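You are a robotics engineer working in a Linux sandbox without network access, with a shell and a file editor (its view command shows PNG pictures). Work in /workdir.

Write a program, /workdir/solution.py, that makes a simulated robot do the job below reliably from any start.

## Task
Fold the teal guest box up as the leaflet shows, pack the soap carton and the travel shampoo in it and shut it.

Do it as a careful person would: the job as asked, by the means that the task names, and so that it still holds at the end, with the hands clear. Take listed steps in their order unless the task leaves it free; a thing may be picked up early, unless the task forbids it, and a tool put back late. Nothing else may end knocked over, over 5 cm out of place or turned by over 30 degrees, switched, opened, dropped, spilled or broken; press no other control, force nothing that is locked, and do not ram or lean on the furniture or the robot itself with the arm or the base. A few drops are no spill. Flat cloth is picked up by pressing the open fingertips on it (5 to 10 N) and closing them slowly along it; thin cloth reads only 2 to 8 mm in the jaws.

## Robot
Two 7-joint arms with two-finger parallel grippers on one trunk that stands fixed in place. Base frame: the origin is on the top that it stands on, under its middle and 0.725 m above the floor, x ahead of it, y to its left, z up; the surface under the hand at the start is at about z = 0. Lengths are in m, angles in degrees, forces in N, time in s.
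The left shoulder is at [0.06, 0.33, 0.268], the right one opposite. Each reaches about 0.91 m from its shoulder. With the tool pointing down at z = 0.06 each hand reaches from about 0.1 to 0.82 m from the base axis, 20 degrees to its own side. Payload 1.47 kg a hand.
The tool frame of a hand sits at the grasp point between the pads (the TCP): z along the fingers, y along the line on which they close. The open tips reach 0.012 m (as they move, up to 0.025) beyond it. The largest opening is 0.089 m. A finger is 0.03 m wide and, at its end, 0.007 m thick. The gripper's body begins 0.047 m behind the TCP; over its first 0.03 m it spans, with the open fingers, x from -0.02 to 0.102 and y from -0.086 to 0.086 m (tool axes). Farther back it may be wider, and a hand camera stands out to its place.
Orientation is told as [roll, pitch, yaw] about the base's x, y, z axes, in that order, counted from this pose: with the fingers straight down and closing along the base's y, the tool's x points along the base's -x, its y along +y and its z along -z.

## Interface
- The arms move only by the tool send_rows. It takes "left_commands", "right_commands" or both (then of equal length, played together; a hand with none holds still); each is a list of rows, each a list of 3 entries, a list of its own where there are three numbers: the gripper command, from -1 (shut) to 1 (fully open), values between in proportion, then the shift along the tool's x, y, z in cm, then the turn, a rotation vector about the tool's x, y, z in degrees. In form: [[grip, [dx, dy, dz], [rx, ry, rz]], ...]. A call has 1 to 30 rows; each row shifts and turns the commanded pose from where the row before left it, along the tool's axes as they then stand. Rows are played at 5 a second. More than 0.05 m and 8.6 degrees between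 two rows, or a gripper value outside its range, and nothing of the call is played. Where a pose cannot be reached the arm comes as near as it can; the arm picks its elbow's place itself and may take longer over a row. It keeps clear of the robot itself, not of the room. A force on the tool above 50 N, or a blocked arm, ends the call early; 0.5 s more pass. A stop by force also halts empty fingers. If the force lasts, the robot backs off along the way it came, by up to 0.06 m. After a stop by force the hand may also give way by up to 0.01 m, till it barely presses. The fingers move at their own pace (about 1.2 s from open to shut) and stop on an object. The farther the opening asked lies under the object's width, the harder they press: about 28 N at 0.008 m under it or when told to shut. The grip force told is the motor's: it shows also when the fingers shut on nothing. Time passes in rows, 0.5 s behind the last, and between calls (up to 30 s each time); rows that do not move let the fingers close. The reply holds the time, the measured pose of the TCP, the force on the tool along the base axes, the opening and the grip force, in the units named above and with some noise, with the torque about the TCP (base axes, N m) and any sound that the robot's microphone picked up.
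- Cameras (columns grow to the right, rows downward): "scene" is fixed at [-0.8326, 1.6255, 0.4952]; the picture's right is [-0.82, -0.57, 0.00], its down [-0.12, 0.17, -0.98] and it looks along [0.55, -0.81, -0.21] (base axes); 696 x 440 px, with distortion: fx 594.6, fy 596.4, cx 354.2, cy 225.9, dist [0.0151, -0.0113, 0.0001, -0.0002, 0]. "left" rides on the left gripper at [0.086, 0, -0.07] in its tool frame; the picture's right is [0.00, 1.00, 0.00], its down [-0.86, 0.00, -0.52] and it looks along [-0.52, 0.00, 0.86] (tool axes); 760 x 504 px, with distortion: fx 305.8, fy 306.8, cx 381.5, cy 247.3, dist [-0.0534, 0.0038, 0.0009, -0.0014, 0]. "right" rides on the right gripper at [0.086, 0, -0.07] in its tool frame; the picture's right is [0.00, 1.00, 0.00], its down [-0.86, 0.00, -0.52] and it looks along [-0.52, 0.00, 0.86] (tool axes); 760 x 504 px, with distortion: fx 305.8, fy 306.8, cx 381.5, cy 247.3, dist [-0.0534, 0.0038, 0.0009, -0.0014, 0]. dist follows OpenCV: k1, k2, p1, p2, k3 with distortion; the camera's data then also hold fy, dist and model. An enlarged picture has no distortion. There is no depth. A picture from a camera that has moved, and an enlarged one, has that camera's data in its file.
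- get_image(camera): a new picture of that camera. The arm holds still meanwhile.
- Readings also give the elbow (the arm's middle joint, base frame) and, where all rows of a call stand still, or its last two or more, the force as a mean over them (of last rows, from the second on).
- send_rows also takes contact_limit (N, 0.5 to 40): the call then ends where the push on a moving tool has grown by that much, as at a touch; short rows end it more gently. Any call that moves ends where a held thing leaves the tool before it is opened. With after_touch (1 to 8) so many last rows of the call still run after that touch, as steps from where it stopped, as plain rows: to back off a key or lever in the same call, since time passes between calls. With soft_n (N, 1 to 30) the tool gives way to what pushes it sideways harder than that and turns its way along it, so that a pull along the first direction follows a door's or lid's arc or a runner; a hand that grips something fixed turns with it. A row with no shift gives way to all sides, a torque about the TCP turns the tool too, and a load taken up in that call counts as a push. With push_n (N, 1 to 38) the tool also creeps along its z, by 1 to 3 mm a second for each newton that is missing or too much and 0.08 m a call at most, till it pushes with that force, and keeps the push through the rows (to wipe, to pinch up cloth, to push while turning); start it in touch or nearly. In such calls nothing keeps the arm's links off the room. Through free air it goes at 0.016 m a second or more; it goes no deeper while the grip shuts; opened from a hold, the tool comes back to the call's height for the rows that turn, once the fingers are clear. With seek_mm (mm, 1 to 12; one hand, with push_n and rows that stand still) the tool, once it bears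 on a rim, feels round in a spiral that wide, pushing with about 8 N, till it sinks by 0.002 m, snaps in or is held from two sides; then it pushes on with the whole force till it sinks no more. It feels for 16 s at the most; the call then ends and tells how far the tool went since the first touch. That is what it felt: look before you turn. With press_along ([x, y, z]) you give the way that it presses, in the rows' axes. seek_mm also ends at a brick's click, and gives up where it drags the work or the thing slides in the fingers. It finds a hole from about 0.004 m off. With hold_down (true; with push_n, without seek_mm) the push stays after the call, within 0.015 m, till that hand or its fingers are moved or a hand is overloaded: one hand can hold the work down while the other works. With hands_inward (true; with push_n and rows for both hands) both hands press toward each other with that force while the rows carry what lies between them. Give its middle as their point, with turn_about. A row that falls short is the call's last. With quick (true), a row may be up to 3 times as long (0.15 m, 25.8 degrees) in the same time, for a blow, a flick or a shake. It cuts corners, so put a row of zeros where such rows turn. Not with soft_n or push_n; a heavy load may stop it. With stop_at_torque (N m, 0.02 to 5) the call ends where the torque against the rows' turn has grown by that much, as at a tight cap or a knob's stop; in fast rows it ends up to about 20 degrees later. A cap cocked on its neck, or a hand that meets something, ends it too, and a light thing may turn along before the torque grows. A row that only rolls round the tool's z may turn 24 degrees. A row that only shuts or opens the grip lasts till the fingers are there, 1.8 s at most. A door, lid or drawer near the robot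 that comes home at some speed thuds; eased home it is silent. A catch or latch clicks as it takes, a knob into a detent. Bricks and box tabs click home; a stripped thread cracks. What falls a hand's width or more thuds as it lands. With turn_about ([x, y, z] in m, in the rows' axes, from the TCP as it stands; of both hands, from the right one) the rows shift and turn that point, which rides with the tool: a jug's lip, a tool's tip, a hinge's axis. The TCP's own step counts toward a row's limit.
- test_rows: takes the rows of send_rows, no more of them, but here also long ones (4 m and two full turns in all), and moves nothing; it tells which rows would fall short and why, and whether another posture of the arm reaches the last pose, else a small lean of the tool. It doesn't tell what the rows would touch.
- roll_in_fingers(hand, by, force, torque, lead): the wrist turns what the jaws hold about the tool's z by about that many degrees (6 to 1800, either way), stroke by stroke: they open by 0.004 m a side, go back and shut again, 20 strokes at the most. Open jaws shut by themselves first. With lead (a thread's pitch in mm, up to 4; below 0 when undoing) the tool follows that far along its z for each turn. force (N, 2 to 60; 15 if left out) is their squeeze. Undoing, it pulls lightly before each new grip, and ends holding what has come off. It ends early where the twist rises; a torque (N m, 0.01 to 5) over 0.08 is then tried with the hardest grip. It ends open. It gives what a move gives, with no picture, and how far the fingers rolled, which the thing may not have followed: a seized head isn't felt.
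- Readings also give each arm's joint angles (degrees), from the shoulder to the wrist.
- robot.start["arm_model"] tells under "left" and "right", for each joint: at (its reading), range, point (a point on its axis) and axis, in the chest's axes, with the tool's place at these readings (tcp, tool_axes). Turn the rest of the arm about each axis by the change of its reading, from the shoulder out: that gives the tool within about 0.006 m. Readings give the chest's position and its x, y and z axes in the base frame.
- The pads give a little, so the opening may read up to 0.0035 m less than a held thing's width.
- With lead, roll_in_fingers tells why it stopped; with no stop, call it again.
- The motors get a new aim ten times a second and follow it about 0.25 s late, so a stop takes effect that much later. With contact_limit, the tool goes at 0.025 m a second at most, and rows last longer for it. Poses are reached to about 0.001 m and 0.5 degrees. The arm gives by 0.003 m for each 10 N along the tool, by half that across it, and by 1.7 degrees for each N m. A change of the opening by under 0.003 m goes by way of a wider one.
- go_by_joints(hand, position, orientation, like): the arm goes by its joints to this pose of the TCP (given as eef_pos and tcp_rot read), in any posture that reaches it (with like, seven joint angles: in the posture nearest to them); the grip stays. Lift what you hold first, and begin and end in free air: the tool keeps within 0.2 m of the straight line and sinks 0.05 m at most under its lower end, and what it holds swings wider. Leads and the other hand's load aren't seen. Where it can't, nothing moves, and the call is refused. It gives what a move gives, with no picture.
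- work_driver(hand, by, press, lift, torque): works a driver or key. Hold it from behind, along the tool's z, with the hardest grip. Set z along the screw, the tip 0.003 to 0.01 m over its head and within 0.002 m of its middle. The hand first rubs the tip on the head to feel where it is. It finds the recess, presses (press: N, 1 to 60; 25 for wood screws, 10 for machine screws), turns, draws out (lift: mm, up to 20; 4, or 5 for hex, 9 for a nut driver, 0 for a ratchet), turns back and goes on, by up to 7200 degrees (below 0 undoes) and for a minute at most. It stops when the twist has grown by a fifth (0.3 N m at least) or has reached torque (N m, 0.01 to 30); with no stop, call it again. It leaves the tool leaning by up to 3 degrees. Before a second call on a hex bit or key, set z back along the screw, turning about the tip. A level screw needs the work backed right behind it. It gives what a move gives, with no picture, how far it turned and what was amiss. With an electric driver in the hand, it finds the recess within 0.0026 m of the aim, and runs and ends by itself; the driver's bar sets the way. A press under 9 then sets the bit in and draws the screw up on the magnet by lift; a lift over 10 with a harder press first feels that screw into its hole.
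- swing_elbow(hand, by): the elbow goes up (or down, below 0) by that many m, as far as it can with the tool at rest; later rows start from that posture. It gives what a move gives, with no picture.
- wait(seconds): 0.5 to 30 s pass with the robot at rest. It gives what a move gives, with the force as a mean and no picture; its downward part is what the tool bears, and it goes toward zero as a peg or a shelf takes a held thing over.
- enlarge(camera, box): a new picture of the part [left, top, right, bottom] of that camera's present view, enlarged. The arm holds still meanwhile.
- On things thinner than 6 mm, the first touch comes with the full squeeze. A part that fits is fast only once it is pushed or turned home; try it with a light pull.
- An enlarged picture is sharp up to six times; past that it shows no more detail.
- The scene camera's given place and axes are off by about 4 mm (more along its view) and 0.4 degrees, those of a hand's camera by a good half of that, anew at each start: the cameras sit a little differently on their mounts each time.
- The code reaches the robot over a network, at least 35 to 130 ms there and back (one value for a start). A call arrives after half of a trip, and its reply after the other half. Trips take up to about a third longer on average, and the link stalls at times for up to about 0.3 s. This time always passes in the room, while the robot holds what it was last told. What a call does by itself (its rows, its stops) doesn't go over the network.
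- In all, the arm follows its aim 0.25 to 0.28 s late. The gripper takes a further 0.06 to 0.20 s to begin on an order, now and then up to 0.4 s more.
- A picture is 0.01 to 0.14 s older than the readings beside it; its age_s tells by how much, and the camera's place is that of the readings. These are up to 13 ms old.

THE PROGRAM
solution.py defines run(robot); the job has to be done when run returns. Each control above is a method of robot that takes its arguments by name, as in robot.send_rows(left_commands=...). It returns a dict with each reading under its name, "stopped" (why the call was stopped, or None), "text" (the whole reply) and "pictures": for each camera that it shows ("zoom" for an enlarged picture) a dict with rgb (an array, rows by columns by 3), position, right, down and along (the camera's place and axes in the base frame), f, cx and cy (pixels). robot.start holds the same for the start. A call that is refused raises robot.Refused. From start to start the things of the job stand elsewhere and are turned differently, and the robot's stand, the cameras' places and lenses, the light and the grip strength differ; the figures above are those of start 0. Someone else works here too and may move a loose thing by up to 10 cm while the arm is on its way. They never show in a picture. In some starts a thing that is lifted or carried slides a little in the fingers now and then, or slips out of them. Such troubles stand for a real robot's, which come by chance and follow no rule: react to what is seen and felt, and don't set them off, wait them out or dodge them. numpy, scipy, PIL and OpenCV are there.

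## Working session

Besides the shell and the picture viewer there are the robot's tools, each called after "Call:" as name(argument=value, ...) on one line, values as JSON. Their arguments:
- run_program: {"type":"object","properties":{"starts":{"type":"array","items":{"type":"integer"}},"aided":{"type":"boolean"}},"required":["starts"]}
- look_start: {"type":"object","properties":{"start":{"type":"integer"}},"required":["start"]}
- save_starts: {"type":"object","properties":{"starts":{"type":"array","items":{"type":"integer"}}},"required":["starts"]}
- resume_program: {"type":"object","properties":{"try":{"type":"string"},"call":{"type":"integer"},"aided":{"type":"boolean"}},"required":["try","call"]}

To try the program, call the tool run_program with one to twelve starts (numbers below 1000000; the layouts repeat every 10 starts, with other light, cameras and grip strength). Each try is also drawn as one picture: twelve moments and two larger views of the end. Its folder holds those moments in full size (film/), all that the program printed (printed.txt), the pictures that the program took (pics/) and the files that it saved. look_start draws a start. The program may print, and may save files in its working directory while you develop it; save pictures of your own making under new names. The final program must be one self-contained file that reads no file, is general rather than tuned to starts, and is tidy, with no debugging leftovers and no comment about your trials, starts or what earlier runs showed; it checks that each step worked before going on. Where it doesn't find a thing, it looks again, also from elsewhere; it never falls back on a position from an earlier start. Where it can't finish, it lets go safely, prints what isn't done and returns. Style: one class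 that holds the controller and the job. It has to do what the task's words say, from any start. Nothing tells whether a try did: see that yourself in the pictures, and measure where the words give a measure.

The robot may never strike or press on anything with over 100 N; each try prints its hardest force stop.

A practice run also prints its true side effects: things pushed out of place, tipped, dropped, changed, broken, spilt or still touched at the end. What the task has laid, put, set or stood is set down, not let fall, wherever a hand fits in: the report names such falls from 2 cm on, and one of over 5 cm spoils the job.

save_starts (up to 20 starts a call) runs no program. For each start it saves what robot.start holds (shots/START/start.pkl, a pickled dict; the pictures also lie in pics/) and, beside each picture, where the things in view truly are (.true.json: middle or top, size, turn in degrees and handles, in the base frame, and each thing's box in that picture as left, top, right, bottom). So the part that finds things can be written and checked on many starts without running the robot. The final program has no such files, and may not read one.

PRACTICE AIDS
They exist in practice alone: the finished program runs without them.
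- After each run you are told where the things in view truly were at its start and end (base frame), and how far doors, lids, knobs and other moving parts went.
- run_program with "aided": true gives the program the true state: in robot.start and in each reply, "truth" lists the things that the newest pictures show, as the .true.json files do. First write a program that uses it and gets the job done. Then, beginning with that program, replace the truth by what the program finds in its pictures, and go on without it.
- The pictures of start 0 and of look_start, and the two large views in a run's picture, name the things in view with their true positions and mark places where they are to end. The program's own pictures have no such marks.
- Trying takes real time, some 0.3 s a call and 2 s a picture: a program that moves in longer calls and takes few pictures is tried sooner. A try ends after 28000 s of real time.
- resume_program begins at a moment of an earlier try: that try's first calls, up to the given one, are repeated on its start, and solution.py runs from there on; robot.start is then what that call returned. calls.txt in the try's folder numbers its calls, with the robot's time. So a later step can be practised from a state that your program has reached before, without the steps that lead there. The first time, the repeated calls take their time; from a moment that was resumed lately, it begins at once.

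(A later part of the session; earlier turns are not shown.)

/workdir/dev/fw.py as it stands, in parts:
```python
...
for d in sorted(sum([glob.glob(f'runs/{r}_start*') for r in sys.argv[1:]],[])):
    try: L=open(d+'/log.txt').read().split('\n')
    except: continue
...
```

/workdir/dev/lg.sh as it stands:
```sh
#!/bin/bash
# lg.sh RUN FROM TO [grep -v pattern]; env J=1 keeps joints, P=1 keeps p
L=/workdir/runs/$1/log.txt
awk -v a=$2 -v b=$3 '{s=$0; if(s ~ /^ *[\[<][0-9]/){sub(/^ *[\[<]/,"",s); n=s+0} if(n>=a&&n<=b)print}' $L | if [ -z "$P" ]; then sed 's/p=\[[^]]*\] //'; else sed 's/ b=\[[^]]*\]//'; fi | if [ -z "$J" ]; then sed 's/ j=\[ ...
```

```bash
cd /workdir; grep -H -A3 "left the tool" runs/04[34689]*/log.txt | grep -E "left the tool" | sed -E 's/runs\///; s/\/log.txt//; s/ e=.*w=/ w=/; s/ j=.*//' | cut -c1-170; grep -c "slipped" runs/04[34689]*/printed.txt | grep -v ":0" | wc -l; cat runs/049_start604/printed.txt | tail -5; ls runs/049_start604
```

```text
043_start200:[36 55s] rise<drag<raise_a_handle l p=[0.202 0.1   0.029] b=[ 33.7 126.2  28.8] w=89.0
043_start200:[309 565s] stroke_down<roll_side<lock_side r p=[ 0.292 -0.063  0.011] b=[-89.3  -0.6  11.4] w=6.5
043_start200:[317 578s] lock_walls<repeat<set_up_walls l p=[0.288 0.112 0.084] b=[87.2  1.9 83.8] w=59.5
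043_start200:[317 578s] lock_walls<repeat<set_up_walls r p=[ 0.292 -0.063  0.077] b=[-88.    1.1  77. ] w=57.5
043_start201:[252 461s] roll_side<lock_side<lock_walls l p=[0.291 0.102 0.033] b=[79.6  0.3 33. ] w=26.2
043_start201:[254 467s] stroke_down<roll_side<lock_side l p=[0.292 0.11  0.013] b=[87.1 -1.2 12.7] w=8.3
043_start201:[270 505s] stroke_down<roll_side<lock_side r p=[ 0.287 -0.066  0.011] b=[-88.2   0.9  11.4] w=6.4 O=[1 1 2]
043_start201:[280 524s] lock_walls<repeat<set_up_walls l p=[0.298 0.107 0.086] b=[82.3  0.6 86.2] w=59.3
043_start201:[280 524s] lock_walls<repeat<set_up_walls r p=[ 0.293 -0.062  0.079] b=[-86.2   1.1  78.7] w=59.0
043_start201:[371 698s] shut_lid<repeat<close_box l p=[0.275 0.191 0.077] b=[  0.8 -78.5  76.5] w=60.1
043_start202:[346 591s] stroke_down<roll_side<lock_side l p=[0.291 0.108 0.015] b=[88.7 -0.3 14.7] w=6.6 O=[ 0 -2  1]
043_start202:[361 624s] stroke_down<roll_side<lock_side r p=[ 0.288 -0.068  0.013] b=[-88.4  -1.2  12.6] w=15.0 O=[-1  1  3]
043_start202:[371 642s] lock_walls<repeat<set_up_walls l p=[0.295 0.105 0.085] b=[84.7 -6.2 85.4] w=60.4
043_start202:[371 642s] lock_walls<repeat<set_up_walls r p=[ 0.283 -0.067  0.078] b=[-86.8   0.2  77.9] w=59.0
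043_start203:[55 66s] by_joints<travel<bring_over l p=[0.289 0.345 0.061] b=[-513.1  142.9   60.6] w=41.7
043_start203:[338 553s] stroke_down<roll_side<lock_side r p=[ 0.293 -0.112  0.013] b=[-88.4  -0.7  12.5] w=6.4
043_start203:[371 612s] lock_walls<repeat<set_up_walls l p=[0.292 0.066 0.077] b=[87.1 -0.4 77.4] w=60.0
043_start203:[371 612s] lock_walls<repeat<set_up_walls r p=[ 0.291 -0.109  0.079] b=[-88.2   3.8  79.1] w=59.7
043_start203:[385 627s] by_joints<true_up<rise l p=[0.289 0.347 0.09 ] b=[368.1  -1.   89.6] w=42.0
043_start204:[323 525s] roll_side<lock_side<lock_walls r p=[ 0.287 -0.059  0.023] b=[-82.6  -0.5  22.9] w=22.6 O=[-1  0  3]
043_start204:[327 534s] stroke_down<roll_side<lock_side r p=[ 0.288 -0.065  0.016] b=[-87.9  -0.9  15.9] w=6.4
043_start204:[335 546s] lock_walls<repeat<set_up_walls l p=[0.287 0.11  0.087] b=[85.  -0.6 86.6] w=59.5
043_start204:[335 546s] lock_walls<repeat<set_up_walls r p=[ 0.288 -0.063  0.078] b=[-88.4   0.7  78.1] w=59.0
043_start205:[442 725s] roll_side<lock_side<lock_walls r p=[ 0.302 -0.105  0.035] b=[-78.7  -0.1  34.8] w=25.8
043_start205:[443 726s] roll_side<lock_side<lock_walls r p=[ 0.303 -0.107  0.027] b=[-80.8  -1.6  26.7] w=21.6
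043_start205:[445 732s] stroke_down<roll_side<lock_side r p=[ 0.303 -0.114  0.012] b=[-87.8  -1.3  12. ] w=7.3
043_start205:[465 772s] stroke_down<roll_side<lock_side l p=[0.298 0.061 0.012] b=[88.1  0.2 11.5] w=6.3
043_start205:[476 790s] lock_walls<repeat<set_up_walls l p=[0.301 0.06  0.078] b=[86.2 -0.8 78. ] w=57.7
043_start205:[476 790s] lock_walls<repeat<set_up_walls r p=[ 0.302 -0.109  0.086] b=[-82.8   1.2  86. ] w=59.7
043_start206:[318 534s] stroke_down<roll_side<lock_side r p=[ 0.292 -0.116  0.012] b=[-87.6  -0.3  12.4] w=6.5
043_start206:[334 568s] roll_side<lock_side<lock_walls l p=[0.291 0.046 0.034] b=[79.5 -0.8 34.4] w=24.9 O=[-1  1  5]
043_start206:[353 599s] lock_walls<repeat<set_up_walls l p=[0.291 0.053 0.076] b=[88.7  1.7 76.2] w=59.8
043_start206:[353 599s] lock_walls<repeat<set_up_walls r p=[ 0.274 -0.12   0.085] b=[-85.4  -1.1  84.5] w=60.3
043_start207:[250 476s] stroke_down<roll_side<lock_side r p=[ 0.29  -0.088  0.011] b=[-87.5   0.2  11.2] w=6.4 O=[0 1 2]
043_start207:[260 492s] lock_walls<repeat<set_up_walls l p=[0.292 0.085 0.085] b=[84.4 -0.4 84.7] w=59.6
043_start207:[260 492s] lock_walls<repeat<set_up_walls r p=[ 0.291 -0.086  0.079] b=[-86.8   0.3  78.6] w=59.6
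043_start208:[28 38s] travel<bring_over<put_aside l p=[0.26  0.277 0.06 ] b=[-434.4  110.5   59.9] w=41.8
043_start208:[324 575s] roll_side<lock_side<lock_walls r p=[ 0.292 -0.11   0.016] b=[-81.8  -1.   16.4] w=23.6 O=[ 0 -2  1]
043_start208:[325 576s] roll_side<lock_side<lock_walls r p=[ 0.292 -0.111  0.013] b=[-82.9  -1.2  13.3] w=20.0
043_start208:[342 612s] roll_side<lock_side<lock_walls l p=[0.283 0.049 0.035] b=[79.1  0.2 34.5] w=25.9 O=[-1  0  3]
043_start208:[344 617s] stroke_down<roll_side<lock_side l p=[0.284 0.059 0.012] b=[89.  -0.7 11.5] w=6.3 O=[0 1 4]
043_start208:[354 634s] lock_walls<repeat<set_up_walls l p=[0.287 0.056 0.079] b=[88.4  0.  79.1] w=59.4
043_start208:[354 634s] lock_walls<repeat<set_up_walls r p=[ 0.286 -0.117  0.086] b=[-84.1   2.5  86.1] w=59.7
043_start209:[321 546s] stroke_down<roll_side<lock_side l p=[0.291 0.113 0.022] b=[87.3  0.  21.5] w=6.6 O=[ 0 -3  1]
043_start211:[276 482s] stroke_down<roll_side<lock_side r p=[ 0.292 -0.058  0.012] b=[-89.1   0.3  12.3] w=6.4 O=[-1  1  3]
043_start211:[286 499s] lock_walls<repeat<set_up_walls l p=[0.299 0.115 0.086] b=[84.5 -0.6 85.8] w=59.5
043_start211:[286 499s] lock_walls<repeat<set_up_walls r p=[ 0.293 -0.056  0.078] b=[-87.2   1.2  77.5] w=60.2
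043_start219:[308 534s] roll_side<lock_side<lock_walls l p=[0.292 0.104 0.027] b=[80.9 -1.2 26.5] w=29.6
043_start219:[309 535s] roll_side<lock_side<lock_walls l p=[0.292 0.105 0.023] b=[81.9 -1.2 22.5] w=21.2
043_start219:[311 539s] stroke_down<roll_side<lock_side l p=[0.292 0.111 0.012] b=[87.9 -0.9 11.5] w=6.5
043_start219:[313 544s] stroke_down<roll_side<lock_side l p=[0.292 0.111 0.023] b=[87.8 -0.9 22.5] w=7.7 O=[-1 -4 -1]
043_start219:[329 577s] roll_side<lock_side<lock_walls r p=[ 0.289 -0.059  0.013] b=[-82.9  -0.3  12.7] w=20.9 O=[0 1 4]
043_start219:[333 585s] stroke_down<roll_side<lock_side r p=[ 0.29  -0.064  0.012] b=[-86.5  -1.1  11.8] w=6.6
043_start219:[362 639s] rise<travel<press_rim l p=[0.294 0.106 0.077] b=[89.1  2.3 77.1] w=59.8
043_start219:[373 650s] rise<hands_off<repeat l p=[0.299 0.102 0.086] b=[85.9 -2.7 85.7] w=59.8
043_start219:[397 699s] rise<travel<press_rim l p=[0.294 0.106 0.076] b=[90.9  2.  76.1] w=59.5
043_start219:[408 710s] rise<hands_off<repeat l p=[0.297 0.103 0.093] b=[88.2 -1.1 92.5] w=59.5
043_start219:[432 758s] rise<travel<press_rim l p=[0.294 0.104 0.076] b=[89.9  2.8 75.5] w=59.6
043_start219:[442 769s] rise<hands_off<repeat l p=[0.3   0.096 0.095] b=[83.2 -4.7 94.7] w=59.8
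043_start219:[467 818s] rise<travel<press_rim l p=[0.295 0.103 0.076] b=[89.6  2.4 75.9] w=59.7
043_start219:[478 829s] rise<hands_off<repeat l p=[0.299 0.099 0.083] b=[86.1 -1.9 82.8] w=59.6
044_start300:[327 537s] rise<hands_off<repeat l p=[0.298 0.108 0.094] b=[84.6 -3.8 93.9] w=59.7
044_start301:[263 462s] roll_side<lock_side<lock_walls l p=[0.292 0.11  0.024] b=[82.2  0.6 23.9] w=21.4
044_start301:[294 517s] lock_walls<repeat<set_up_walls l p=[0.296 0.112 0.079] b=[86.4 -0.6 78.6] w=60.1
044_start301:[294 517s] lock_walls<repeat<set_up_walls r p=[ 0.29  -0.061  0.076] b=[-86.4  -0.9  75.9] w=59.0
044_start301:[416 735s] shut_lid<repeat<close_box l p=[0.273 0.188 0.077] b=[  0.6 -76.4  76.5] w=60.0
044_start302:[321 554s] lock_walls<repeat<set_up_walls l p=[0.291 0.107 0.08 ] b=[88.4  2.4 80.2] w=57.7
044_start302:[321 554s] lock_walls<repeat<set_up_walls r p=[ 0.29  -0.069  0.08 ] b=[-87.   -0.5  79.7] w=59.8
044_start304:[361 493s] roll_side<lock_side<lock_walls l p=[0.292 0.105 0.026] b=[82.  -0.4 25.7] w=21.2
044_start304:[362 494s] roll_side<lock_side<lock_walls l p=[0.293 0.104 0.022] b=[81.6 -1.2 22.1] w=21.2
044_start305:[304 528s] roll_side<lock_side<lock_walls r p=[ 0.296 -0.106  0.026] b=[-81.4  -0.8  26.1] w=21.3
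044_start306:[277 474s] roll_side<lock_side<lock_walls l p=[0.289 0.05  0.038] b=[77.7 -1.7 37.7] w=33.6 O=[-1  0  4]
044_start306:[290 494s] lock_walls<repeat<set_up_walls l p=[0.293 0.057 0.076] b=[86.9 -1.  75.7] w=60.1
044_start306:[290 494s] lock_walls<repeat<set_up_walls r p=[ 0.289 -0.114  0.085] b=[-83.9   1.2  85.2] w=60.2
044_start307:[244 420s] roll_side<lock_side<lock_walls l p=[0.293 0.082 0.02 ] b=[82.   0.1 20. ] w=20.8
044_start308:[297 499s] roll_side<lock_side<lock_walls r p=[ 0.299 -0.102  0.025] b=[-81.7  -1.2  25.2] w=31.6
044_start309:[267 457s] roll_side<lock_side<lock_walls l p=[0.29  0.101 0.038] b=[75.7  0.6 38. ] w=32.6
044_start309:[268 459s] roll_side<lock_side<lock_walls l p=[0.291 0.108 0.024] b=[82.   0.1 24.4] w=20.1
044_start309:[300 512s] lock_walls<repeat<set_up_walls l p=[0.292 0.114 0.077] b=[89.   3.3 77. ] w=59.9
044_start309:[300 512s] lock_walls<repeat<set_up_walls r p=[ 0.293 -0.063  0.077] b=[-87.9  -0.3  77.3] w=60.1
044_start319:[309 530s] lock_walls<repeat<set_up_walls l p=[0.289 0.109 0.078] b=[86.9  2.7 77.9] w=60.2
044_start319:[309 530s] lock_walls<repeat<set_up_walls r p=[ 0.291 -0.065  0.077] b=[-86.9  -0.1  77.3] w=59.1
044_start329:[269 463s] roll_side<lock_side<lock_walls l p=[0.29  0.1   0.038] b=[76.5  0.4 38.2] w=30.4
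044_start329:[300 518s] lock_walls<repeat<set_up_walls l p=[0.291 0.109 0.078] b=[89.2  2.5 78.4] w=59.5
044_start329:[300 518s] lock_walls<repeat<set_up_walls r p=[ 0.283 -0.069  0.077] b=[-88.7   2.1  76.9] w=59.6
046_start400:[28 38s] travel<bring_over<put_aside r p=[ 0.288 -0.325  0.06 ] b=[479.5 250.   59.8] w=31.4
046_start400:[61 89s] rise<drag<raise_a_handle l p=[0.202 0.099 0.022] b=[ 34.6 126.7  22.1] w=88.9
046_start400:[377 633s] stroke_down<roll_side<lock_side l p=[0.291 0.112 0.021] b=[88.4  0.3 21.4] w=6.4
046_start400:[402 681s] stroke_down<roll_side<lock_side r p=[ 0.282 -0.066  0.013] b=[-88.9   0.3  12.5] w=6.4 O=[0 1 2]
046_start400:[414 697s] lock_walls<repeat<set_up_walls l p=[0.29  0.107 0.085] b=[84.9 -1.3 84.7] w=59.5
046_start400:[414 697s] lock_walls<repeat<set_up_walls r p=[ 0.284 -0.066  0.077] b=[-88.7   0.5  77.4] w=59.5
046_start401:[34 50s] rise<hands_off<repeat l p=[0.181 0.527 0.062] b=[298.1 109.9  61.8] w=41.6
046_start401:[306 535s] roll_side<lock_side<lock_walls r p=[ 0.296 -0.054  0.036] b=[-79.5  -0.9  35.5] w=29.1 O=[-1  0  4]
046_start401:[319 558s] lock_walls<repeat<set_up_walls l p=[0.298 0.111 0.09 ] b=[84.8 -2.7 89.5] w=59.3
046_start401:[319 558s] lock_walls<repeat<set_up_walls r p=[ 0.295 -0.062  0.081] b=[-88.1   0.5  80.9] w=59.4
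046_start403:[338 582s] stroke_down<roll_side<lock_side l p=[0.287 0.062 0.013] b=[88.3 -1.7 12.9] w=6.6 O=[-1  0  4]
046_start403:[339 582s] stroke_down<roll_side<lock_side l p=[0.286 0.061 0.012] b=[86.8 -1.  11.5] w=6.6
046_start403:[348 594s] lock_walls<repeat<set_up_walls l p=[0.287 0.059 0.08 ] b=[87.4  0.2 79.6] w=60.3
046_start403:[348 594s] lock_walls<repeat<set_up_walls r p=[ 0.279 -0.113  0.087] b=[-84.3  -4.   86.6] w=59.6
046_start404:[234 152s] set_gap<pick<move_away r p=[ 0.042 -0.194  0.011] b=[-222.4 -138.6   10.6] w=33.0
046_start405:[323 574s] roll_side<lock_side<lock_walls l p=[0.288 0.057 0.033] b=[80.5 -0.4 33.3] w=24.9 O=[-1  0  8]
046_start405:[325 579s] stroke_down<roll_side<lock_side l p=[0.288 0.065 0.013] b=[88.3 -0.5 12.5] w=6.5
046_start405:[337 596s] lock_walls<repeat<set_up_walls l p=[0.293 0.063 0.078] b=[87.6  0.1 77.6] w=59.7
046_start405:[337 596s] lock_walls<repeat<set_up_walls r p=[ 0.293 -0.108  0.085] b=[-83.7   3.8  85.4] w=60.4
046_start407:[264 452s] stroke_down<roll_side<lock_side l p=[0.293 0.087 0.011] b=[87.7 -1.  11.3] w=6.5
046_start407:[302 514s] lock_walls<repeat<set_up_walls l p=[0.291 0.085 0.078] b=[88.7  1.9 78. ] w=60.1
046_start407:[302 514s] lock_walls<repeat<set_up_walls r p=[ 0.293 -0.09   0.079] b=[-86.8   0.5  78.5] w=59.5
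046_start408:[330 566s] stroke_down<roll_side<lock_side r p=[ 0.288 -0.111  0.012] b=[-88.1   1.1  12.3] w=6.4
046_start408:[349 604s] roll_side<lock_side<lock_walls l p=[0.287 0.056 0.033] b=[78.3  0.  33.4] w=26.3 O=[ 0 -1  3]
046_start408:[363 628s] lock_walls<repeat<set_up_walls l p=[0.288 0.063 0.077] b=[88.1  0.5 77. ] w=59.8
046_start408:[363 628s] lock_walls<repeat<set_up_walls r p=[ 0.291 -0.107  0.083] b=[-82.4   0.7  83.4] w=59.6
046_start408:[474 824s] shut_lid<repeat<close_box l p=[ 0.266 -0.084  0.066] b=[ 0.6 27.2 65.5] w=80.0
046_start415:[310 530s] roll_side<lock_side<lock_walls r p=[ 0.29  -0.102  0.038] b=[-75.9  -0.4  37.7] w=32.2
046_start415:[336 584s] roll_side<lock_side<lock_walls l p=[0.287 0.044 0.037] b=[78.1 -0.1 37.3] w=30.2 O=[-1  0  3]
046_start415:[349 608s] lock_walls<repeat<set_up_walls l p=[0.287 0.053 0.075] b=[88.8  0.2 74.9] w=61.4
046_start415:[349 608s] lock_walls<repeat<set_up_walls r p=[ 0.273 -0.119  0.085] b=[-83.4  -0.5  84.6] w=59.7
046_start417:[20 33s] rise<hands_off<repeat r p=[ 0.198 -0.209  0.06 ] b=[-180.9  -15.9   60.1] w=41.8
046_start417:[42 69s] rise<hands_off<repeat r p=[ 0.289 -0.345  0.068] b=[-328.   -90.3   68.4] w=41.6
046_start417:[254 451s] roll_side<lock_side<lock_walls l p=[0.291 0.082 0.023] b=[82.1 -0.3 23.2] w=20.5
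046_start417:[279 502s] roll_side<lock_side<lock_walls r p=[ 0.292 -0.079  0.033] b=[-79.9  -0.3  32.9] w=24.9 O=[0 1 3]
046_start417:[292 525s] lock_walls<repeat<set_up_walls l p=[0.29  0.087 0.085] b=[84.6  1.7 85. ] w=59.7
046_start417:[292 525s] lock_walls<repeat<set_up_walls r p=[ 0.294 -0.086  0.077] b=[-87.9   0.2  76.5] w=59.2
046_start425:[312 512s] roll_side<lock_side<lock_walls r p=[ 0.29  -0.106  0.024] b=[-82.1  -0.2  24.2] w=34.4
046_start425:[317 522s] stroke_down<roll_side<lock_side r p=[ 0.289 -0.113  0.01 ] b=[-89.3   0.2  10. ] w=6.3
046_start425:[339 565s] roll_side<lock_side<lock_walls l p=[0.285 0.059 0.026] b=[82.1 -0.2 25.5] w=20.0 O=[-1 -1  4]
046_start425:[353 587s] lock_walls<repeat<set_up_walls l p=[0.29  0.064 0.072] b=[87.6  0.6 72.3] w=60.1
046_start425:[353 587s] lock_walls<repeat<set_up_walls r p=[ 0.29  -0.109  0.079] b=[-84.9   3.2  79.4] w=59.4
046_start427:[253 442s] stroke_down<roll_side<lock_side l p=[0.29  0.115 0.012] b=[88.5  1.1 11.6] w=6.3
046_start427:[273 485s] stroke_down<roll_side<lock_side r p=[ 0.288 -0.062  0.013] b=[-88.8   0.   12.8] w=6.3 O=[-3  0  7]
046_start427:[274 486s] stroke_down<roll_side<lock_side r p=[ 0.288 -0.062  0.013] b=[-88.5   0.   12.8] w=6.3
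046_start427:[286 504s] lock_walls<repeat<set_up_walls l p=[0.296 0.111 0.089] b=[83.8  3.6 88.6] w=60.4
046_start427:[286 504s] lock_walls<repeat<set_up_walls r p=[ 0.293 -0.061  0.077] b=[-87.8   0.8  76.8] w=59.6
046_start437:[268 467s] stroke_down<roll_side<lock_side l p=[0.293 0.087 0.016] b=[89.1  0.5 16.3] w=6.2
046_start437:[292 512s] stroke_down<roll_side<lock_side r p=[ 0.289 -0.091  0.012] b=[-88.5  -0.2  11.5] w=6.9 O=[0 0 3]
046_start437:[308 534s] lock_walls<repeat<set_up_walls l p=[0.294 0.083 0.085] b=[83.7  1.8 85. ] w=59.3
046_start437:[308 534s] lock_walls<repeat<set_up_walls r p=[ 0.29  -0.089  0.079] b=[-87.7   0.8  78.8] w=60.1
048_start500:[39 57s] rise<drag<raise_a_handle l p=[0.202 0.098 0.022] b=[ 36.4 125.8  21.9] w=88.9
048_start500:[303 539s] roll_side<lock_side<lock_walls r p=[ 0.288 -0.057  0.033] b=[-79.3  -0.2  32.8] w=26.9 O=[-1  0  3]
048_start500:[314 562s] lock_walls<repeat<set_up_walls l p=[0.293 0.108 0.085] b=[84.3  1.8 85.4] w=59.5
048_start500:[314 562s] lock_walls<repeat<set_up_walls r p=[ 0.289 -0.064  0.077] b=[-87.8   1.1  77. ] w=59.5
048_start500:[346 612s] by_joints<travel<bring_over r p=[ 0.341 -0.206  0.101] b=[-228.9  -53.7  101.1] w=32.1
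048_start501:[281 523s] lock_walls<repeat<set_up_walls l p=[0.294 0.112 0.079] b=[86.9  0.6 78.6] w=59.9
048_start501:[281 523s] lock_walls<repeat<set_up_walls r p=[ 0.29  -0.061  0.078] b=[-86.8   0.7  78.2] w=59.7
048_start502:[272 512s] lock_walls<repeat<set_up_walls l p=[0.295 0.111 0.079] b=[89.2  1.4 79.4] w=59.5
048_start502:[272 512s] lock_walls<repeat<set_up_walls r p=[ 0.288 -0.066  0.077] b=[-87.2   0.3  77.3] w=59.7
048_start503:[427 694s] lock_walls<repeat<set_up_walls l p=[0.288 0.063 0.076] b=[86.8  0.5 75.7] w=60.2
048_start503:[427 694s] lock_walls<repeat<set_up_walls r p=[ 0.289 -0.112  0.077] b=[-87.7   1.6  77.1] w=59.9
048_start504:[313 559s] roll_side<lock_side<lock_walls r p=[ 0.287 -0.051  0.032] b=[-80.  -0.  32.] w=27.6 O=[-1  1  4]
048_start504:[324 582s] lock_walls<repeat<set_up_walls l p=[0.294 0.115 0.085] b=[85.3  0.8 85. ] w=59.2
048_start504:[324 582s] lock_walls<repeat<set_up_walls r p=[ 0.287 -0.058  0.078] b=[-87.2   0.7  78.4] w=59.4
048_start505:[313 570s] roll_side<lock_side<lock_walls l p=[0.289 0.052 0.039] b=[76.6 -0.  39.4] w=40.4 O=[-1 -1  4]
048_start505:[324 594s] lock_walls<repeat<set_up_walls l p=[0.29  0.062 0.078] b=[87.8  1.5 77.6] w=59.6
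048_start505:[324 594s] lock_walls<repeat<set_up_walls r p=[ 0.293 -0.111  0.085] b=[-85.2   0.5  85. ] w=59.8
048_start506:[277 509s] lock_walls<repeat<set_up_walls l p=[0.289 0.065 0.077] b=[87.2  0.6 76.6] w=59.9
048_start506:[277 509s] lock_walls<repeat<set_up_walls r p=[ 0.293 -0.112  0.077] b=[-89.7   2.9  77. ] w=59.5
048_start506:[297 534s] by_joints<travel<bring_over l p=[0.29  0.113 0.1  ] b=[136.   -1.7  99.6] w=42.0
048_start506:[344 592s] travel<bring_over<put_aside r p=[ 0.108 -0.528  0.059] b=[-497.2  203.1   58.8] w=31.9
048_start507:[284 499s] roll_side<lock_side<lock_walls r p=[ 0.29  -0.084  0.023] b=[-83.   -0.3  22.5] w=20.4 O=[-1  1  3]
048_start507:[295 521s] lock_walls<repeat<set_up_walls l p=[0.293 0.085 0.085] b=[86.   1.2 84.8] w=59.3
048_start507:[295 521s] lock_walls<repeat<set_up_walls r p=[ 0.291 -0.088  0.079] b=[-87.   -0.8  78.6] w=58.9
048_start508:[312 554s] roll_side<lock_side<lock_walls l p=[0.292 0.054 0.033] b=[79.5 -0.9 32.9] w=25.0 O=[-1 -1  2]
048_start508:[313 555s] roll_side<lock_side<lock_walls l p=[0.292 0.057 0.024] b=[82.8 -0.7 23.7] w=20.5
048_start508:[325 578s] lock_walls<repeat<set_up_walls l p=[0.295 0.058 0.077] b=[86.6  1.2 77.3] w=59.0
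048_start508:[325 578s] lock_walls<repeat<set_up_walls r p=[ 0.278 -0.11   0.086] b=[-81.6   0.9  86.4] w=59.8
048_start509:[298 554s] lock_walls<repeat<set_up_walls l p=[0.295 0.11  0.078] b=[87.1  3.3 78. ] w=59.7
048_start509:[298 554s] lock_walls<repeat<set_up_walls r p=[ 0.295 -0.065  0.078] b=[-87.4  -0.9  77.8] w=59.2
048_start511:[265 484s] roll_side<lock_side<lock_walls r p=[ 0.292 -0.059  0.024] b=[-82.4  -0.3  23.9] w=20.0
048_start511:[276 506s] lock_walls<repeat<set_up_walls l p=[0.297 0.108 0.085] b=[82.4 -1.2 85.3] w=59.4
048_start511:[276 506s] lock_walls<repeat<set_up_walls r p=[ 0.295 -0.06   0.078] b=[-85.7  -0.6  77.5] w=59.3
048_start514:[29 37s] by_joints<travel<travel r p=[ 0.206 -0.33   0.11 ] b=[-139.6 -332.8  110. ] w=32.4
048_start514:[321 562s] lock_walls<repeat<set_up_walls l p=[0.292 0.109 0.078] b=[86.3  2.4 78.4] w=59.8
048_start514:[321 562s] lock_walls<repeat<set_up_walls r p=[ 0.296 -0.065  0.077] b=[-87.2   0.3  77. ] w=59.8
049_start600:[35 54s] rise<drag<raise_a_handle l p=[0.203 0.098 0.021] b=[ 35.7 126.6  21.4] w=88.6
049_start600:[302 547s] lock_walls<repeat<set_up_walls l p=[0.293 0.106 0.078] b=[88.6  1.8 77.9] w=59.7
049_start600:[302 547s] lock_walls<repeat<set_up_walls r p=[ 0.29  -0.071  0.076] b=[-89.    0.1  76.2] w=60.2
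049_start601:[274 473s] roll_side<lock_side<lock_walls l p=[0.292 0.107 0.026] b=[81.3 -0.9 25.8] w=23.0
049_start601:[294 520s] roll_side<lock_side<lock_walls r p=[ 0.287 -0.057  0.024] b=[-82.9  -0.7  24.2] w=18.9 O=[0 0 3]
049_start601:[306 542s] lock_walls<repeat<set_up_walls l p=[0.291 0.11  0.085] b=[81.9  3.5 85.1] w=60.0
049_start601:[306 542s] lock_walls<repeat<set_up_walls r p=[ 0.292 -0.06   0.079] b=[-87.9  -0.7  78.7] w=58.2
049_start602:[242 428s] stroke_down<roll_side<lock_side l p=[0.289 0.113 0.012] b=[87.2  1.1 12.1] w=6.3
049_start602:[271 488s] lock_walls<repeat<set_up_walls l p=[0.271 0.12  0.078] b=[89.6  1.5 78.4] w=59.7
049_start602:[271 488s] lock_walls<repeat<set_up_walls r p=[ 0.29  -0.055  0.078] b=[-87.    0.3  77.9] w=72.7
049_start603:[337 589s] lock_walls<repeat<set_up_walls l p=[0.288 0.06  0.078] b=[88.4  1.5 77.7] w=59.8
049_start603:[337 589s] lock_walls<repeat<set_up_walls r p=[ 0.278 -0.116  0.084] b=[-87.9   0.5  84.4] w=59.6
049_start603:[368 630s] by_joints<travel<bring_over r p=[ 0.3   -0.231  0.1  ] b=[-199.7  -27.2  100.1] w=32.3
049_start604:[29 36s] by_joints<travel<bring_over r p=[ 0.213 -0.308  0.107] b=[-123.4 -316.4  107.1] w=32.5
049_start605:[304 549s] lock_walls<repeat<set_up_walls l p=[0.286 0.059 0.076] b=[87.3  0.1 76.1] w=59.7
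049_start605:[304 549s] lock_walls<repeat<set_up_walls r p=[ 0.277 -0.116  0.078] b=[-88.2   0.2  78. ] w=60.0
049_start606:[252 452s] stroke_down<roll_side<lock_side r p=[ 0.289 -0.112  0.013] b=[-87.5   0.7  12.7] w=12.9
049_start606:[269 490s] roll_side<lock_side<lock_walls l p=[0.29  0.043 0.038] b=[76.4 -0.4 37.7] w=31.4 O=[-1 -1  3]
049_start606:[280 514s] lock_walls<repeat<set_up_walls l p=[0.296 0.051 0.078] b=[87.9  0.2 78.1] w=59.9
049_start606:[280 514s] lock_walls<repeat<set_up_walls r p=[ 0.269 -0.118  0.084] b=[-83.2   2.8  84. ] w=60.0
049_start607:[256 456s] roll_side<lock_side<lock_walls r p=[ 0.294 -0.079  0.023] b=[-82.3  -0.1  23. ] w=23.2 O=[0 0 5]
049_start607:[267 476s] lock_walls<repeat<set_up_walls l p=[0.289 0.089 0.085] b=[83.6  0.5 85.2] w=59.7
049_start607:[267 476s] lock_walls<repeat<set_up_walls r p=[ 0.296 -0.082  0.079] b=[-88.2  -0.3  78.6] w=59.7
049_start607:[281 493s] rise<hands_off<repeat l p=[0.289 0.092 0.102] b=[ 87.    0.9 102.1] w=59.7
049_start608:[301 541s] roll_side<lock_side<lock_walls l p=[0.292 0.059 0.023] b=[81.9 -1.1 23.2] w=22.7 O=[0 0 3]
049_start608:[312 562s] lock_walls<repeat<set_up_walls l p=[0.293 0.066 0.079] b=[88.2  0.6 78.6] w=59.4
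049_start608:[312 562s] lock_walls<repeat<set_up_walls r p=[ 0.294 -0.107  0.087] b=[-84.5  -2.1  86.7] w=59.5
049_start609:[319 563s] lock_walls<repeat<set_up_walls l p=[0.269 0.119 0.077] b=[90.3  1.3 76.8] w=59.7
049_start609:[319 563s] lock_walls<repeat<set_up_walls r p=[ 0.287 -0.059  0.077] b=[-88.3   1.3  76.7] w=59.1
049_start614:[295 526s] lock_walls<repeat<set_up_walls l p=[0.287 0.115 0.078] b=[88.7  3.2 77.7] w=59.8
049_start614:[295 526s] lock_walls<repeat<set_up_walls r p=[ 0.289 -0.061  0.078] b=[-87.1   0.8  77.5] w=59.5
049_start615:[307 557s] lock_walls<repeat<set_up_walls l p=[0.293 0.059 0.075] b=[87.9 -0.7 75. ] w=61.9
049_start615:[307 557s] lock_walls<repeat<set_up_walls r p=[ 0.289 -0.116  0.076] b=[-87.5   3.9  76.1] w=59.8
9
Looking again: a finger came down on the shampoo.
Looking again: a finger came down on the shampoo.
Looking again: a finger came down on the shampoo.
Looking again: the shampoo is not where it was.
Stopped: the shampoo could not be put aside. Not done: clear the work place; crease the front wall; crease the front ears; crease the back ears and the side walls; set up and lock the walls; pack the soap and the shampoo; crease the lid's flaps; shut the lid.
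calls.txt
film
film.png
log.txt
looks
pics
printed.txt
solution.py
```

```bash
cd /workdir; P=1 W=220 dev/lg.sh 049_start607 272 318 'way|test|route|survey r|survey l|survey:|true_up|<item' | cut -c1-150; echo; P=1 W=220 dev/lg.sh 048_start506 294 322 'way|test|route|survey r|survey l|survey:|true_up|<item' | cut -c1-150; grep -E "^ *(279|280|281) " runs/049_start607/calls.txt | cut -c1-200
```

```text
272 by_joints<true_up<rise r p=[0.296 -0.082 0.103] e=[0.3 -0. 0.3]/0 F=[-0.3,-0.3,0.6] w=59.7 
273 travel<pick<pack_one r p=[0.295 -0.083 0.103] e=[0.1 -0.6 0.3]/0 F=[-0.6,-0.5,0.4] w=77.6 
 <route right [0.001]
274 by_joints<travel<pick r p=[0.279 -0.347 0.1] e=[0.3 -0.1 -0.1]/0 F=[-0.4,0.4,0.1] w=77.6 
275 travel<pick<pack_one r p=[0.279 -0.347 0.091] e=[0.5 -0.1 0.1]/0 F=[-0.5,-0.3,0.5] w=77.6 
 <276> check_item<pick: box=[0.293,0.005,0.001] yaw=91.0 tilt=0 BW=89 FW=86 LIW=90 LWT=90 L=-39 RBE=90 RFE=90 RIW=90 ROW=90 RWT=90
 <item soap [0.278 -0.346 50.617] 0.052 merit 12113 area 12477
 <item soap [0.283 -0.344 70.229] 0.024 merit 6863 area 9862
 <item soap [0.278 -0.346 50.626] 0.052 merit 12113 area 12477
277 pick<pack_one r p=[0.279 -0.345 0.056] e=[0.6 1.1 -0.2]/0 F=[-0.4,0.6,0.2] w=77.6 
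278 pick<pack_one r p=[0.279 -0.346 0.012] e=[0.6 0.1 0.7]/0 F=[0.8,-1.0,-0.2] w=77.6 
279 set_gap<pick<pack_one r p=[0.278 -0.347 0.011] e=[-0.5 -0.1 -0.]/0 F=[0.0,-0.3,-1.3] w=52.0 
280 pick<pack_one r p=[0.278 -0.345 0.061] e=[-0.6 1. 0.2]/0 F=[0.1,-0.7,0.0] w=41.8 
 <280> MISHAP the soap has slipped from the fingers
281 rise<hands_off l p=[0.289 0.092 0.102] e=[0.2 -0.4 -119.4]/0 F=[-0.3,0.0,0.0] w=59.7 row 1 (right hand): the held thing left the tool
282 rise<hands_off l p=[0.288 0.093 0.221] e=[-1.5 0.7 -0.4]/0 F=[-0.5,0.0,-0.2] w=59.7 
283 by_joints<true_up<rise l p=[0.288 0.092 0.221] e=[-0.6 -0.1 -0.4]/0 F=[-0.6,-0.2,-0.1] w=59.7 
284 rise<hands_off r p=[0.278 -0.345 0.221] e=[0.6 0.7 -0.9]/0 F=[-0.1,0.5,-0.9] w=41.8 
285 travel<survey l p=[0.3 0.161 0.24] e=[0.1 0.6 -0.3]/0 F=[-0.5,0.3,0.5] w=88.8 
286 travel<survey r p=[0.278 -0.345 0.221] e=[0.3 0.4 -0.6]/0 F=[0.1,0.4,-0.8] w=88.3 
 <route right [0.001]
287 by_joints<travel<survey r p=[0.3 -0.159 0.24] e=[0.3 0.8 -0.1]/0 F=[-0.8,-0.5,-0.4] w=88.3 
 <288> survey: box=[0.293,0.005,0.001] yaw=91.0 tilt=0 LBE=90 LFE=90 LIW=90 LOW=90 LWT=90 RBE=90 RFE=90 RIW=90 ROW=90 RWT=90
 <289> survey: box=[0.293,0.005,0.001] yaw=91.0 tilt=0 LBE=90 LFE=90 LIW=90 LOW=90 LWT=90 RBE=90 RFE=90 RIW=90 ROW=90 RWT=90
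290 travel<survey l p=[0.29 0.139 0.222] e=[0.2 -0.8 0.9]/0 F=[0.6,-0.4,0.7] w=88.8 
 <route right [0.001]
291 by_joints<travel<survey r p=[0.29 -0.14 0.239] e=[0.2 0.4 -0.6]/0 F=[0.3,-0.1,0.1] w=88.3 
292 travel<survey r p=[0.291 -0.14 0.222] e=[0.6 -0. 0.2]/0 F=[0.0,-0.1,-0.2] w=88.3 
 <293> survey: box=[0.293,0.005,0.001] yaw=91.0 tilt=0 LIW=90 LOW=90 LWT=90 L=-39 RBE=90 RFE=90 RIW=90 ROW=90 RWT=90
 <294> survey: box=[0.293,0.005,0.001] yaw=91.0 tilt=0 LIW=90 LOW=90 LWT=90 L=-39 RBE=90 RFE=90 RIW=90 ROW=90 RWT=90
 <find_box [np.float64(0.88),np.float64(0.88)]
 <item soap [0.278 -0.347 49.762] 0.052 merit 5609 area 5906
 <item soap [0.281 -0.34 209.682] 0.024 merit 3913 area 5397
 <item soap [0.278 -0.347 49.742] 0.052 merit 5589 area 5928
 (294) survey err 0.2 0.6 0.6 soap:[0 0] shampoo:[0 -1] 
 <test right [0.278 -0.347 0.091] every row is in reach
 <test right [0.278 -0.347 0.011] every row is in reach
 <way soap right 1 0 0 0.006
 <pick soap right 1 0
297 travel<pick<pack_one r p=[0.29 -0.141 0.222] e=[0.3 -0.6 0.3]/0 F=[0.2,-0.1,0.0] w=77.5 
 <route right [0.001]
298 by_joints<travel<pick r p=[0.277 -0.347 0.1] e=[-0.7 -0.3 -0.1]/0 F=[-0.3,0.6,-0.1] w=77.5 
299 travel<pick<pack_one r p=[0.278 -0.347 0.092] e=[0.2 0.2 0.9]/0 F=[0.3,-0.1,0.1] w=77.5 
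 <300> check_item<pick: box=[0.293,0.005,0.001] yaw=91.0 tilt=0 BW=89 FW=86 LWT=90 L=-39 RBE=90 RFE=90 RIW=90 ROW=90 RWT=90
 <item soap [0.278 -0.346 49.97] 0.052 merit 12143 area 12403
 <item soap [0.283 -0.343 70.525] 0.024 merit 6858 area 9936
 <item soap [0.278 -0.346 49.967] 0.052 merit 12143 area 12403
301 pick<pack_one r p=[0.278 -0.346 0.055] e=[0.3 -0. -0.8]/0 F=[-0.3,0.4,0.2] w=77.5 
302 pick<pack_one r p=[0.278 -0.346 0.01] e=[0.2 0. -0.6]/0 F=[-0.2,0.5,0.1] w=77.5 
303 set_gap<pick<pack_one r p=[0.278 -0.346 0.01] e=[0.1 0.2 -0.8]/0 F=[-0.5,0.1,-1.0] w=52.0 
304 pick<pack_one r p=[0.278 -0.346 0.061] e=[-0. 0.1 0.2]/0 F=[-0.4,-0.7,-1.3] w=52.0 
305 travel<park<make_room l p=[0.29 0.249 0.119] e=[-0.3 -1.4 -0.9]/0 F=[0.1,0.1,0.5] w=88.8 
306 rise<travel<bring_over r p=[0.278 -0.348 0.089] e=[0.5 -1.5 -0.6]/0 F=[0.9,-0.2,-0.7] w=52.0 
307 by_joints<true_up<rise r p=[0.278 -0.346 0.09] e=[0.2 0.1 0.4]/0 F=[-0.1,-1.0,-1.3] w=52.0 
 <route right [0.009,0.022,0.008,0.031,0.003]
308 by_joints<travel<bring_over r p=[0.301 -0.24 0.1] e=[0.7 0.2 0.4]/0 F=[-0.2,-0.4,-1.0] w=52.0 
309 by_joints<travel<bring_over r p=[0.287 -0.153 0.1] e=[0.5 0.2 0.2]/0 F=[0.7,-0.5,-1.3] w=52.0 
310 by_joints<travel<bring_over r p=[0.292 -0.023 0.09] e=[0.9 0.5 0.3]/0 F=[0.7,-0.1,-0.2] w=52.0 
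 <311> put_in_box: box=[0.293,0.005,0.001] yaw=91.0 tilt=0 BW=89 FW=86 LBE=90 LFE=90 LIW=90 LOW=90 LWT=90 L=-39 RIW=90 ROW=90 RWT=90
 (311) ok 42/46(44) err -0.0 -0.3 0.7 {'soap'}
 <slid soap [-0.0018 -0.0013 0.3385] 28747
312 put_in_box<pack_one r p=[0.295 -0.023 0.082] e=[0.7 0.6 -0.6]/0 F=[-0.4,0.6,-1.3] w=52.0 
313 touch_down<put_in_box<pack_one r p=[0.294 -0.024 0.01] e=[-0.2 -0.1 0.7]/0 F=[0.2,0.5,-0.7] w=52.0 
314 set_gap<release<put_in_box r p=[0.294 -0.024 0.01] e=[-0.3 0. 0.6]/0 F=[0.3,-0.2,1.2] w=57.6 
315 rise<release<put_in_box r p=[0.296 -0.024 0.101] e=[1.2 0.2 0.7]/0 F=[-0.2,0.3,0.5] w=57.6 
 <316> release: box=[0.293,0.005,0.001] yaw=91.0 tilt=0 BW=89 FW=86 LBE=90 LFE=90 LIW=90 LOW=90 LWT=90 L=-39 RIW=90 ROW=90 RWT=90
 (316) ok 42/44(46) err 1.1 -0.7 0.6 {'soap'}
 <item soap [0.292 -0.023 181.861] 0.052 merit 10984 area 11009
 <item soap [0.3 -0.024 207.236] 0.024 merit 7157 area 7787
 <item soap [0.292 -0.023 1.816] 0.052 merit 10984 area 11009
 <test left [0.242 0.412 0.091] every row is in reach
 <test left [0.242 0.412 0.011] every row is in reach
 <way shampoo left -1 0 0 -0.004
 <test left [0.242 0.412 0.091] every row is in reach
 <test left [0.242 0.412 0.011] every row is in reach
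 <way shampoo left 1 0 0 -0.004
 <test left [0.26 0.403 0.084] every row is in reach
 <test left [0.242 0.412 0.007] every row is in reach
 <way shampoo left -1 -15 0 0.013
 <pick shampoo left -1 -15

294 by_joints<true_up<rise l p=[0.288 0.327 0.089] e=[-0.3 0.4 -0.6]/0 F=[0.1,-0.7,-1.1] w=51.8 
 <route left [0.02,0.034,0.017,0.029,0.003]
295 by_joints<travel<bring_over l p=[0.298 0.215 0.1] e=[-0.3 -0.2 -0.2]/0 F=[0.3,-0.2,-1.4] w=51.8 
296 by_joints<travel<bring_over l p=[0.29 0.113 0.1] e=[-0.1 -0.2 0.2]/0 F=[0.5,-0.1,-0.3] w=42.0 
297 by_joints<travel<bring_over l p=[0.29 0.113 0.1] e=[-0.6 107. 9.7]/31 F=[-0.3,-0.2,-0.4] w=42.0 ft hand): the held thing left the tool
 <297> MISHAP the left arm did not get where it was sent
298 rise<hands_off l p=[0.289 0.114 0.22] e=[-0.8 0.9 0.9]/0 F=[0.3,0.5,-1.3] w=42.0 CROWD0=0.007 
299 rise<hands_off r p=[0.292 -0.249 0.219] e=[1.5 -0.3 0.5]/0 F=[0.5,-0.6,0.4] w=59.5 
300 travel<survey l p=[0.289 0.113 0.219] e=[-0.8 0.4 0.3]/0 F=[-0.9,-0.4,-0.5] w=88.7 CROWD0=0.006 
 <route left [0.001]
301 by_joints<travel<survey l p=[0.3 0.16 0.24] e=[-0. -0.3 0.3]/0 F=[0.9,0.3,1.1] w=88.7 
302 travel<survey r p=[0.299 -0.16 0.24] e=[-0.5 -0.4 -0.1]/0 F=[0.1,0.4,-0.5] w=88.8 
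 <303> survey: box=[0.293,-0.024,0.001] yaw=92.0 tilt=0 LBE=90 LFE=90 LIW=92 LOW=90 LWT=88 L=-41 RFE=90 ROW=90 RWT=88
 <304> survey: box=[0.293,-0.024,0.001] yaw=92.0 tilt=0 LBE=90 LFE=90 LIW=92 LOW=90 LWT=88 L=-41 RFE=90 ROW=90 RWT=88
 <route left [0.001]
305 by_joints<travel<survey l p=[0.29 0.14 0.24] e=[0.2 -0.4 -0.3]/0 F=[-0.4,-0.6,0.0] w=88.7 
306 travel<survey l p=[0.29 0.141 0.219] e=[0.1 0.7 -0.2]/0 F=[-0.1,-0.8,-0.4] w=88.7 
307 travel<survey r p=[0.288 -0.14 0.218] e=[-1.7 -0.3 -0.6]/0 F=[0.0,0.2,-0.2] w=88.8 
 <308> survey: box=[0.293,-0.024,0.001] yaw=92.0 tilt=0 LBE=90 LFE=90 LIW=92 LOW=90 LWT=88 L=-41 RIW=92 ROW=90 RWT=88
 <309> survey: box=[0.293,-0.024,0.001] yaw=92.0 tilt=0 LBE=90 LFE=90 LIW=92 LOW=90 LWT=88 L=-41 RIW=92 ROW=90 RWT=88
 <find_box [np.float64(0.88),np.float64(0.88)]
 <item soap [0.299 0.155 318.727] 0.052 merit 17171 area 18219
 <item soap [0.296 0.15 140.56] 0.024 merit 10649 area 15258
 <item soap [-0.408 0.67 137.921] 0.052 merit 0 area 0
 (309) survey err 0.8 -0.6 0.0 soap:[-1 0] shampoo:[2 -2] 
 <test left [0.299 0.155 0.091] every row is in reach
 <test left [0.299 0.155 0.011] every row is in reach
 <way soap left 1 0 0 0.017
 <pick soap left 1 0
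312 travel<pick<pack_one l p=[0.29 0.141 0.218] e=[-0. 0.5 -0.2]/0 F=[-0.3,0.1,0.1] w=77.5 
 <route left [0.001]
313 by_joints<travel<pick l p=[0.298 0.155 0.1] e=[-0.2 0. -0.5]/0 F=[-0.3,0.3,-0.8] w=77.5 
314 travel<pick<pack_one l p=[0.298 0.155 0.09] e=[-0.5 -0.3 -1.1]/0 F=[0.5,-0.1,-0.5] w=77.5 
 <315> check_item<pick: box=[0.293,-0.024,0.001] yaw=92.0 tilt=0 FW=84 LOW=90 LWT=88 L=-41 RBE=90 RFE=90 RIW=92 ROW=90 RWT=88
 <item soap [0.299 0.154 318.818] 0.052 merit 12566 area 13046
 <item soap [0.304 0.148 159.053] 0.024 merit 7327 area 10129
 <item soap [0.3 0.154 318.674] 0.052 merit 12549 area 13063
316 pick<pack_one l p=[0.299 0.154 0.055] e=[-0.7 0.5 -0.7]/0 F=[-0.7,-0.4,0.1] w=77.5 
317 pick<pack_one l p=[0.299 0.154 0.011] e=[-0.6 -0.2 0.1]/0 F=[0.2,0.1,0.0] w=77.5 
318 set_gap<pick<pack_one l p=[0.3 0.154 0.01] e=[0.1 0.1 -1.]/0 F=[-0.1,0.5,-0.1] w=52.0 
319 pick<pack_one l p=[0.301 0.154 0.061] e=[1.3 0. 0.1]/0 F=[0.4,-0.4,-1.0] w=52.0 
320 by_joints<true_up<rise r p=[0.29 -0.14 0.218] e=[-0.2 -0.4 -0.3]/0 F=[-1.1,0.2,-0.4] w=88.8 
321 travel<park<make_room r p=[0.289 -0.248 0.12] e=[-0.6 2.2 -0.3]/0 F=[0.5,0.0,0.3] w=88.8 
322 rise<travel<bring_over l p=[0.3 0.154 0.09] e=[0.2 -0.2 -0.3]/0 F=[-0.1,0.1,-0.6] w=52.0 
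279 490.7 s send_rows
280 491.9 s send_rows
281 492.6 s send_rows
```

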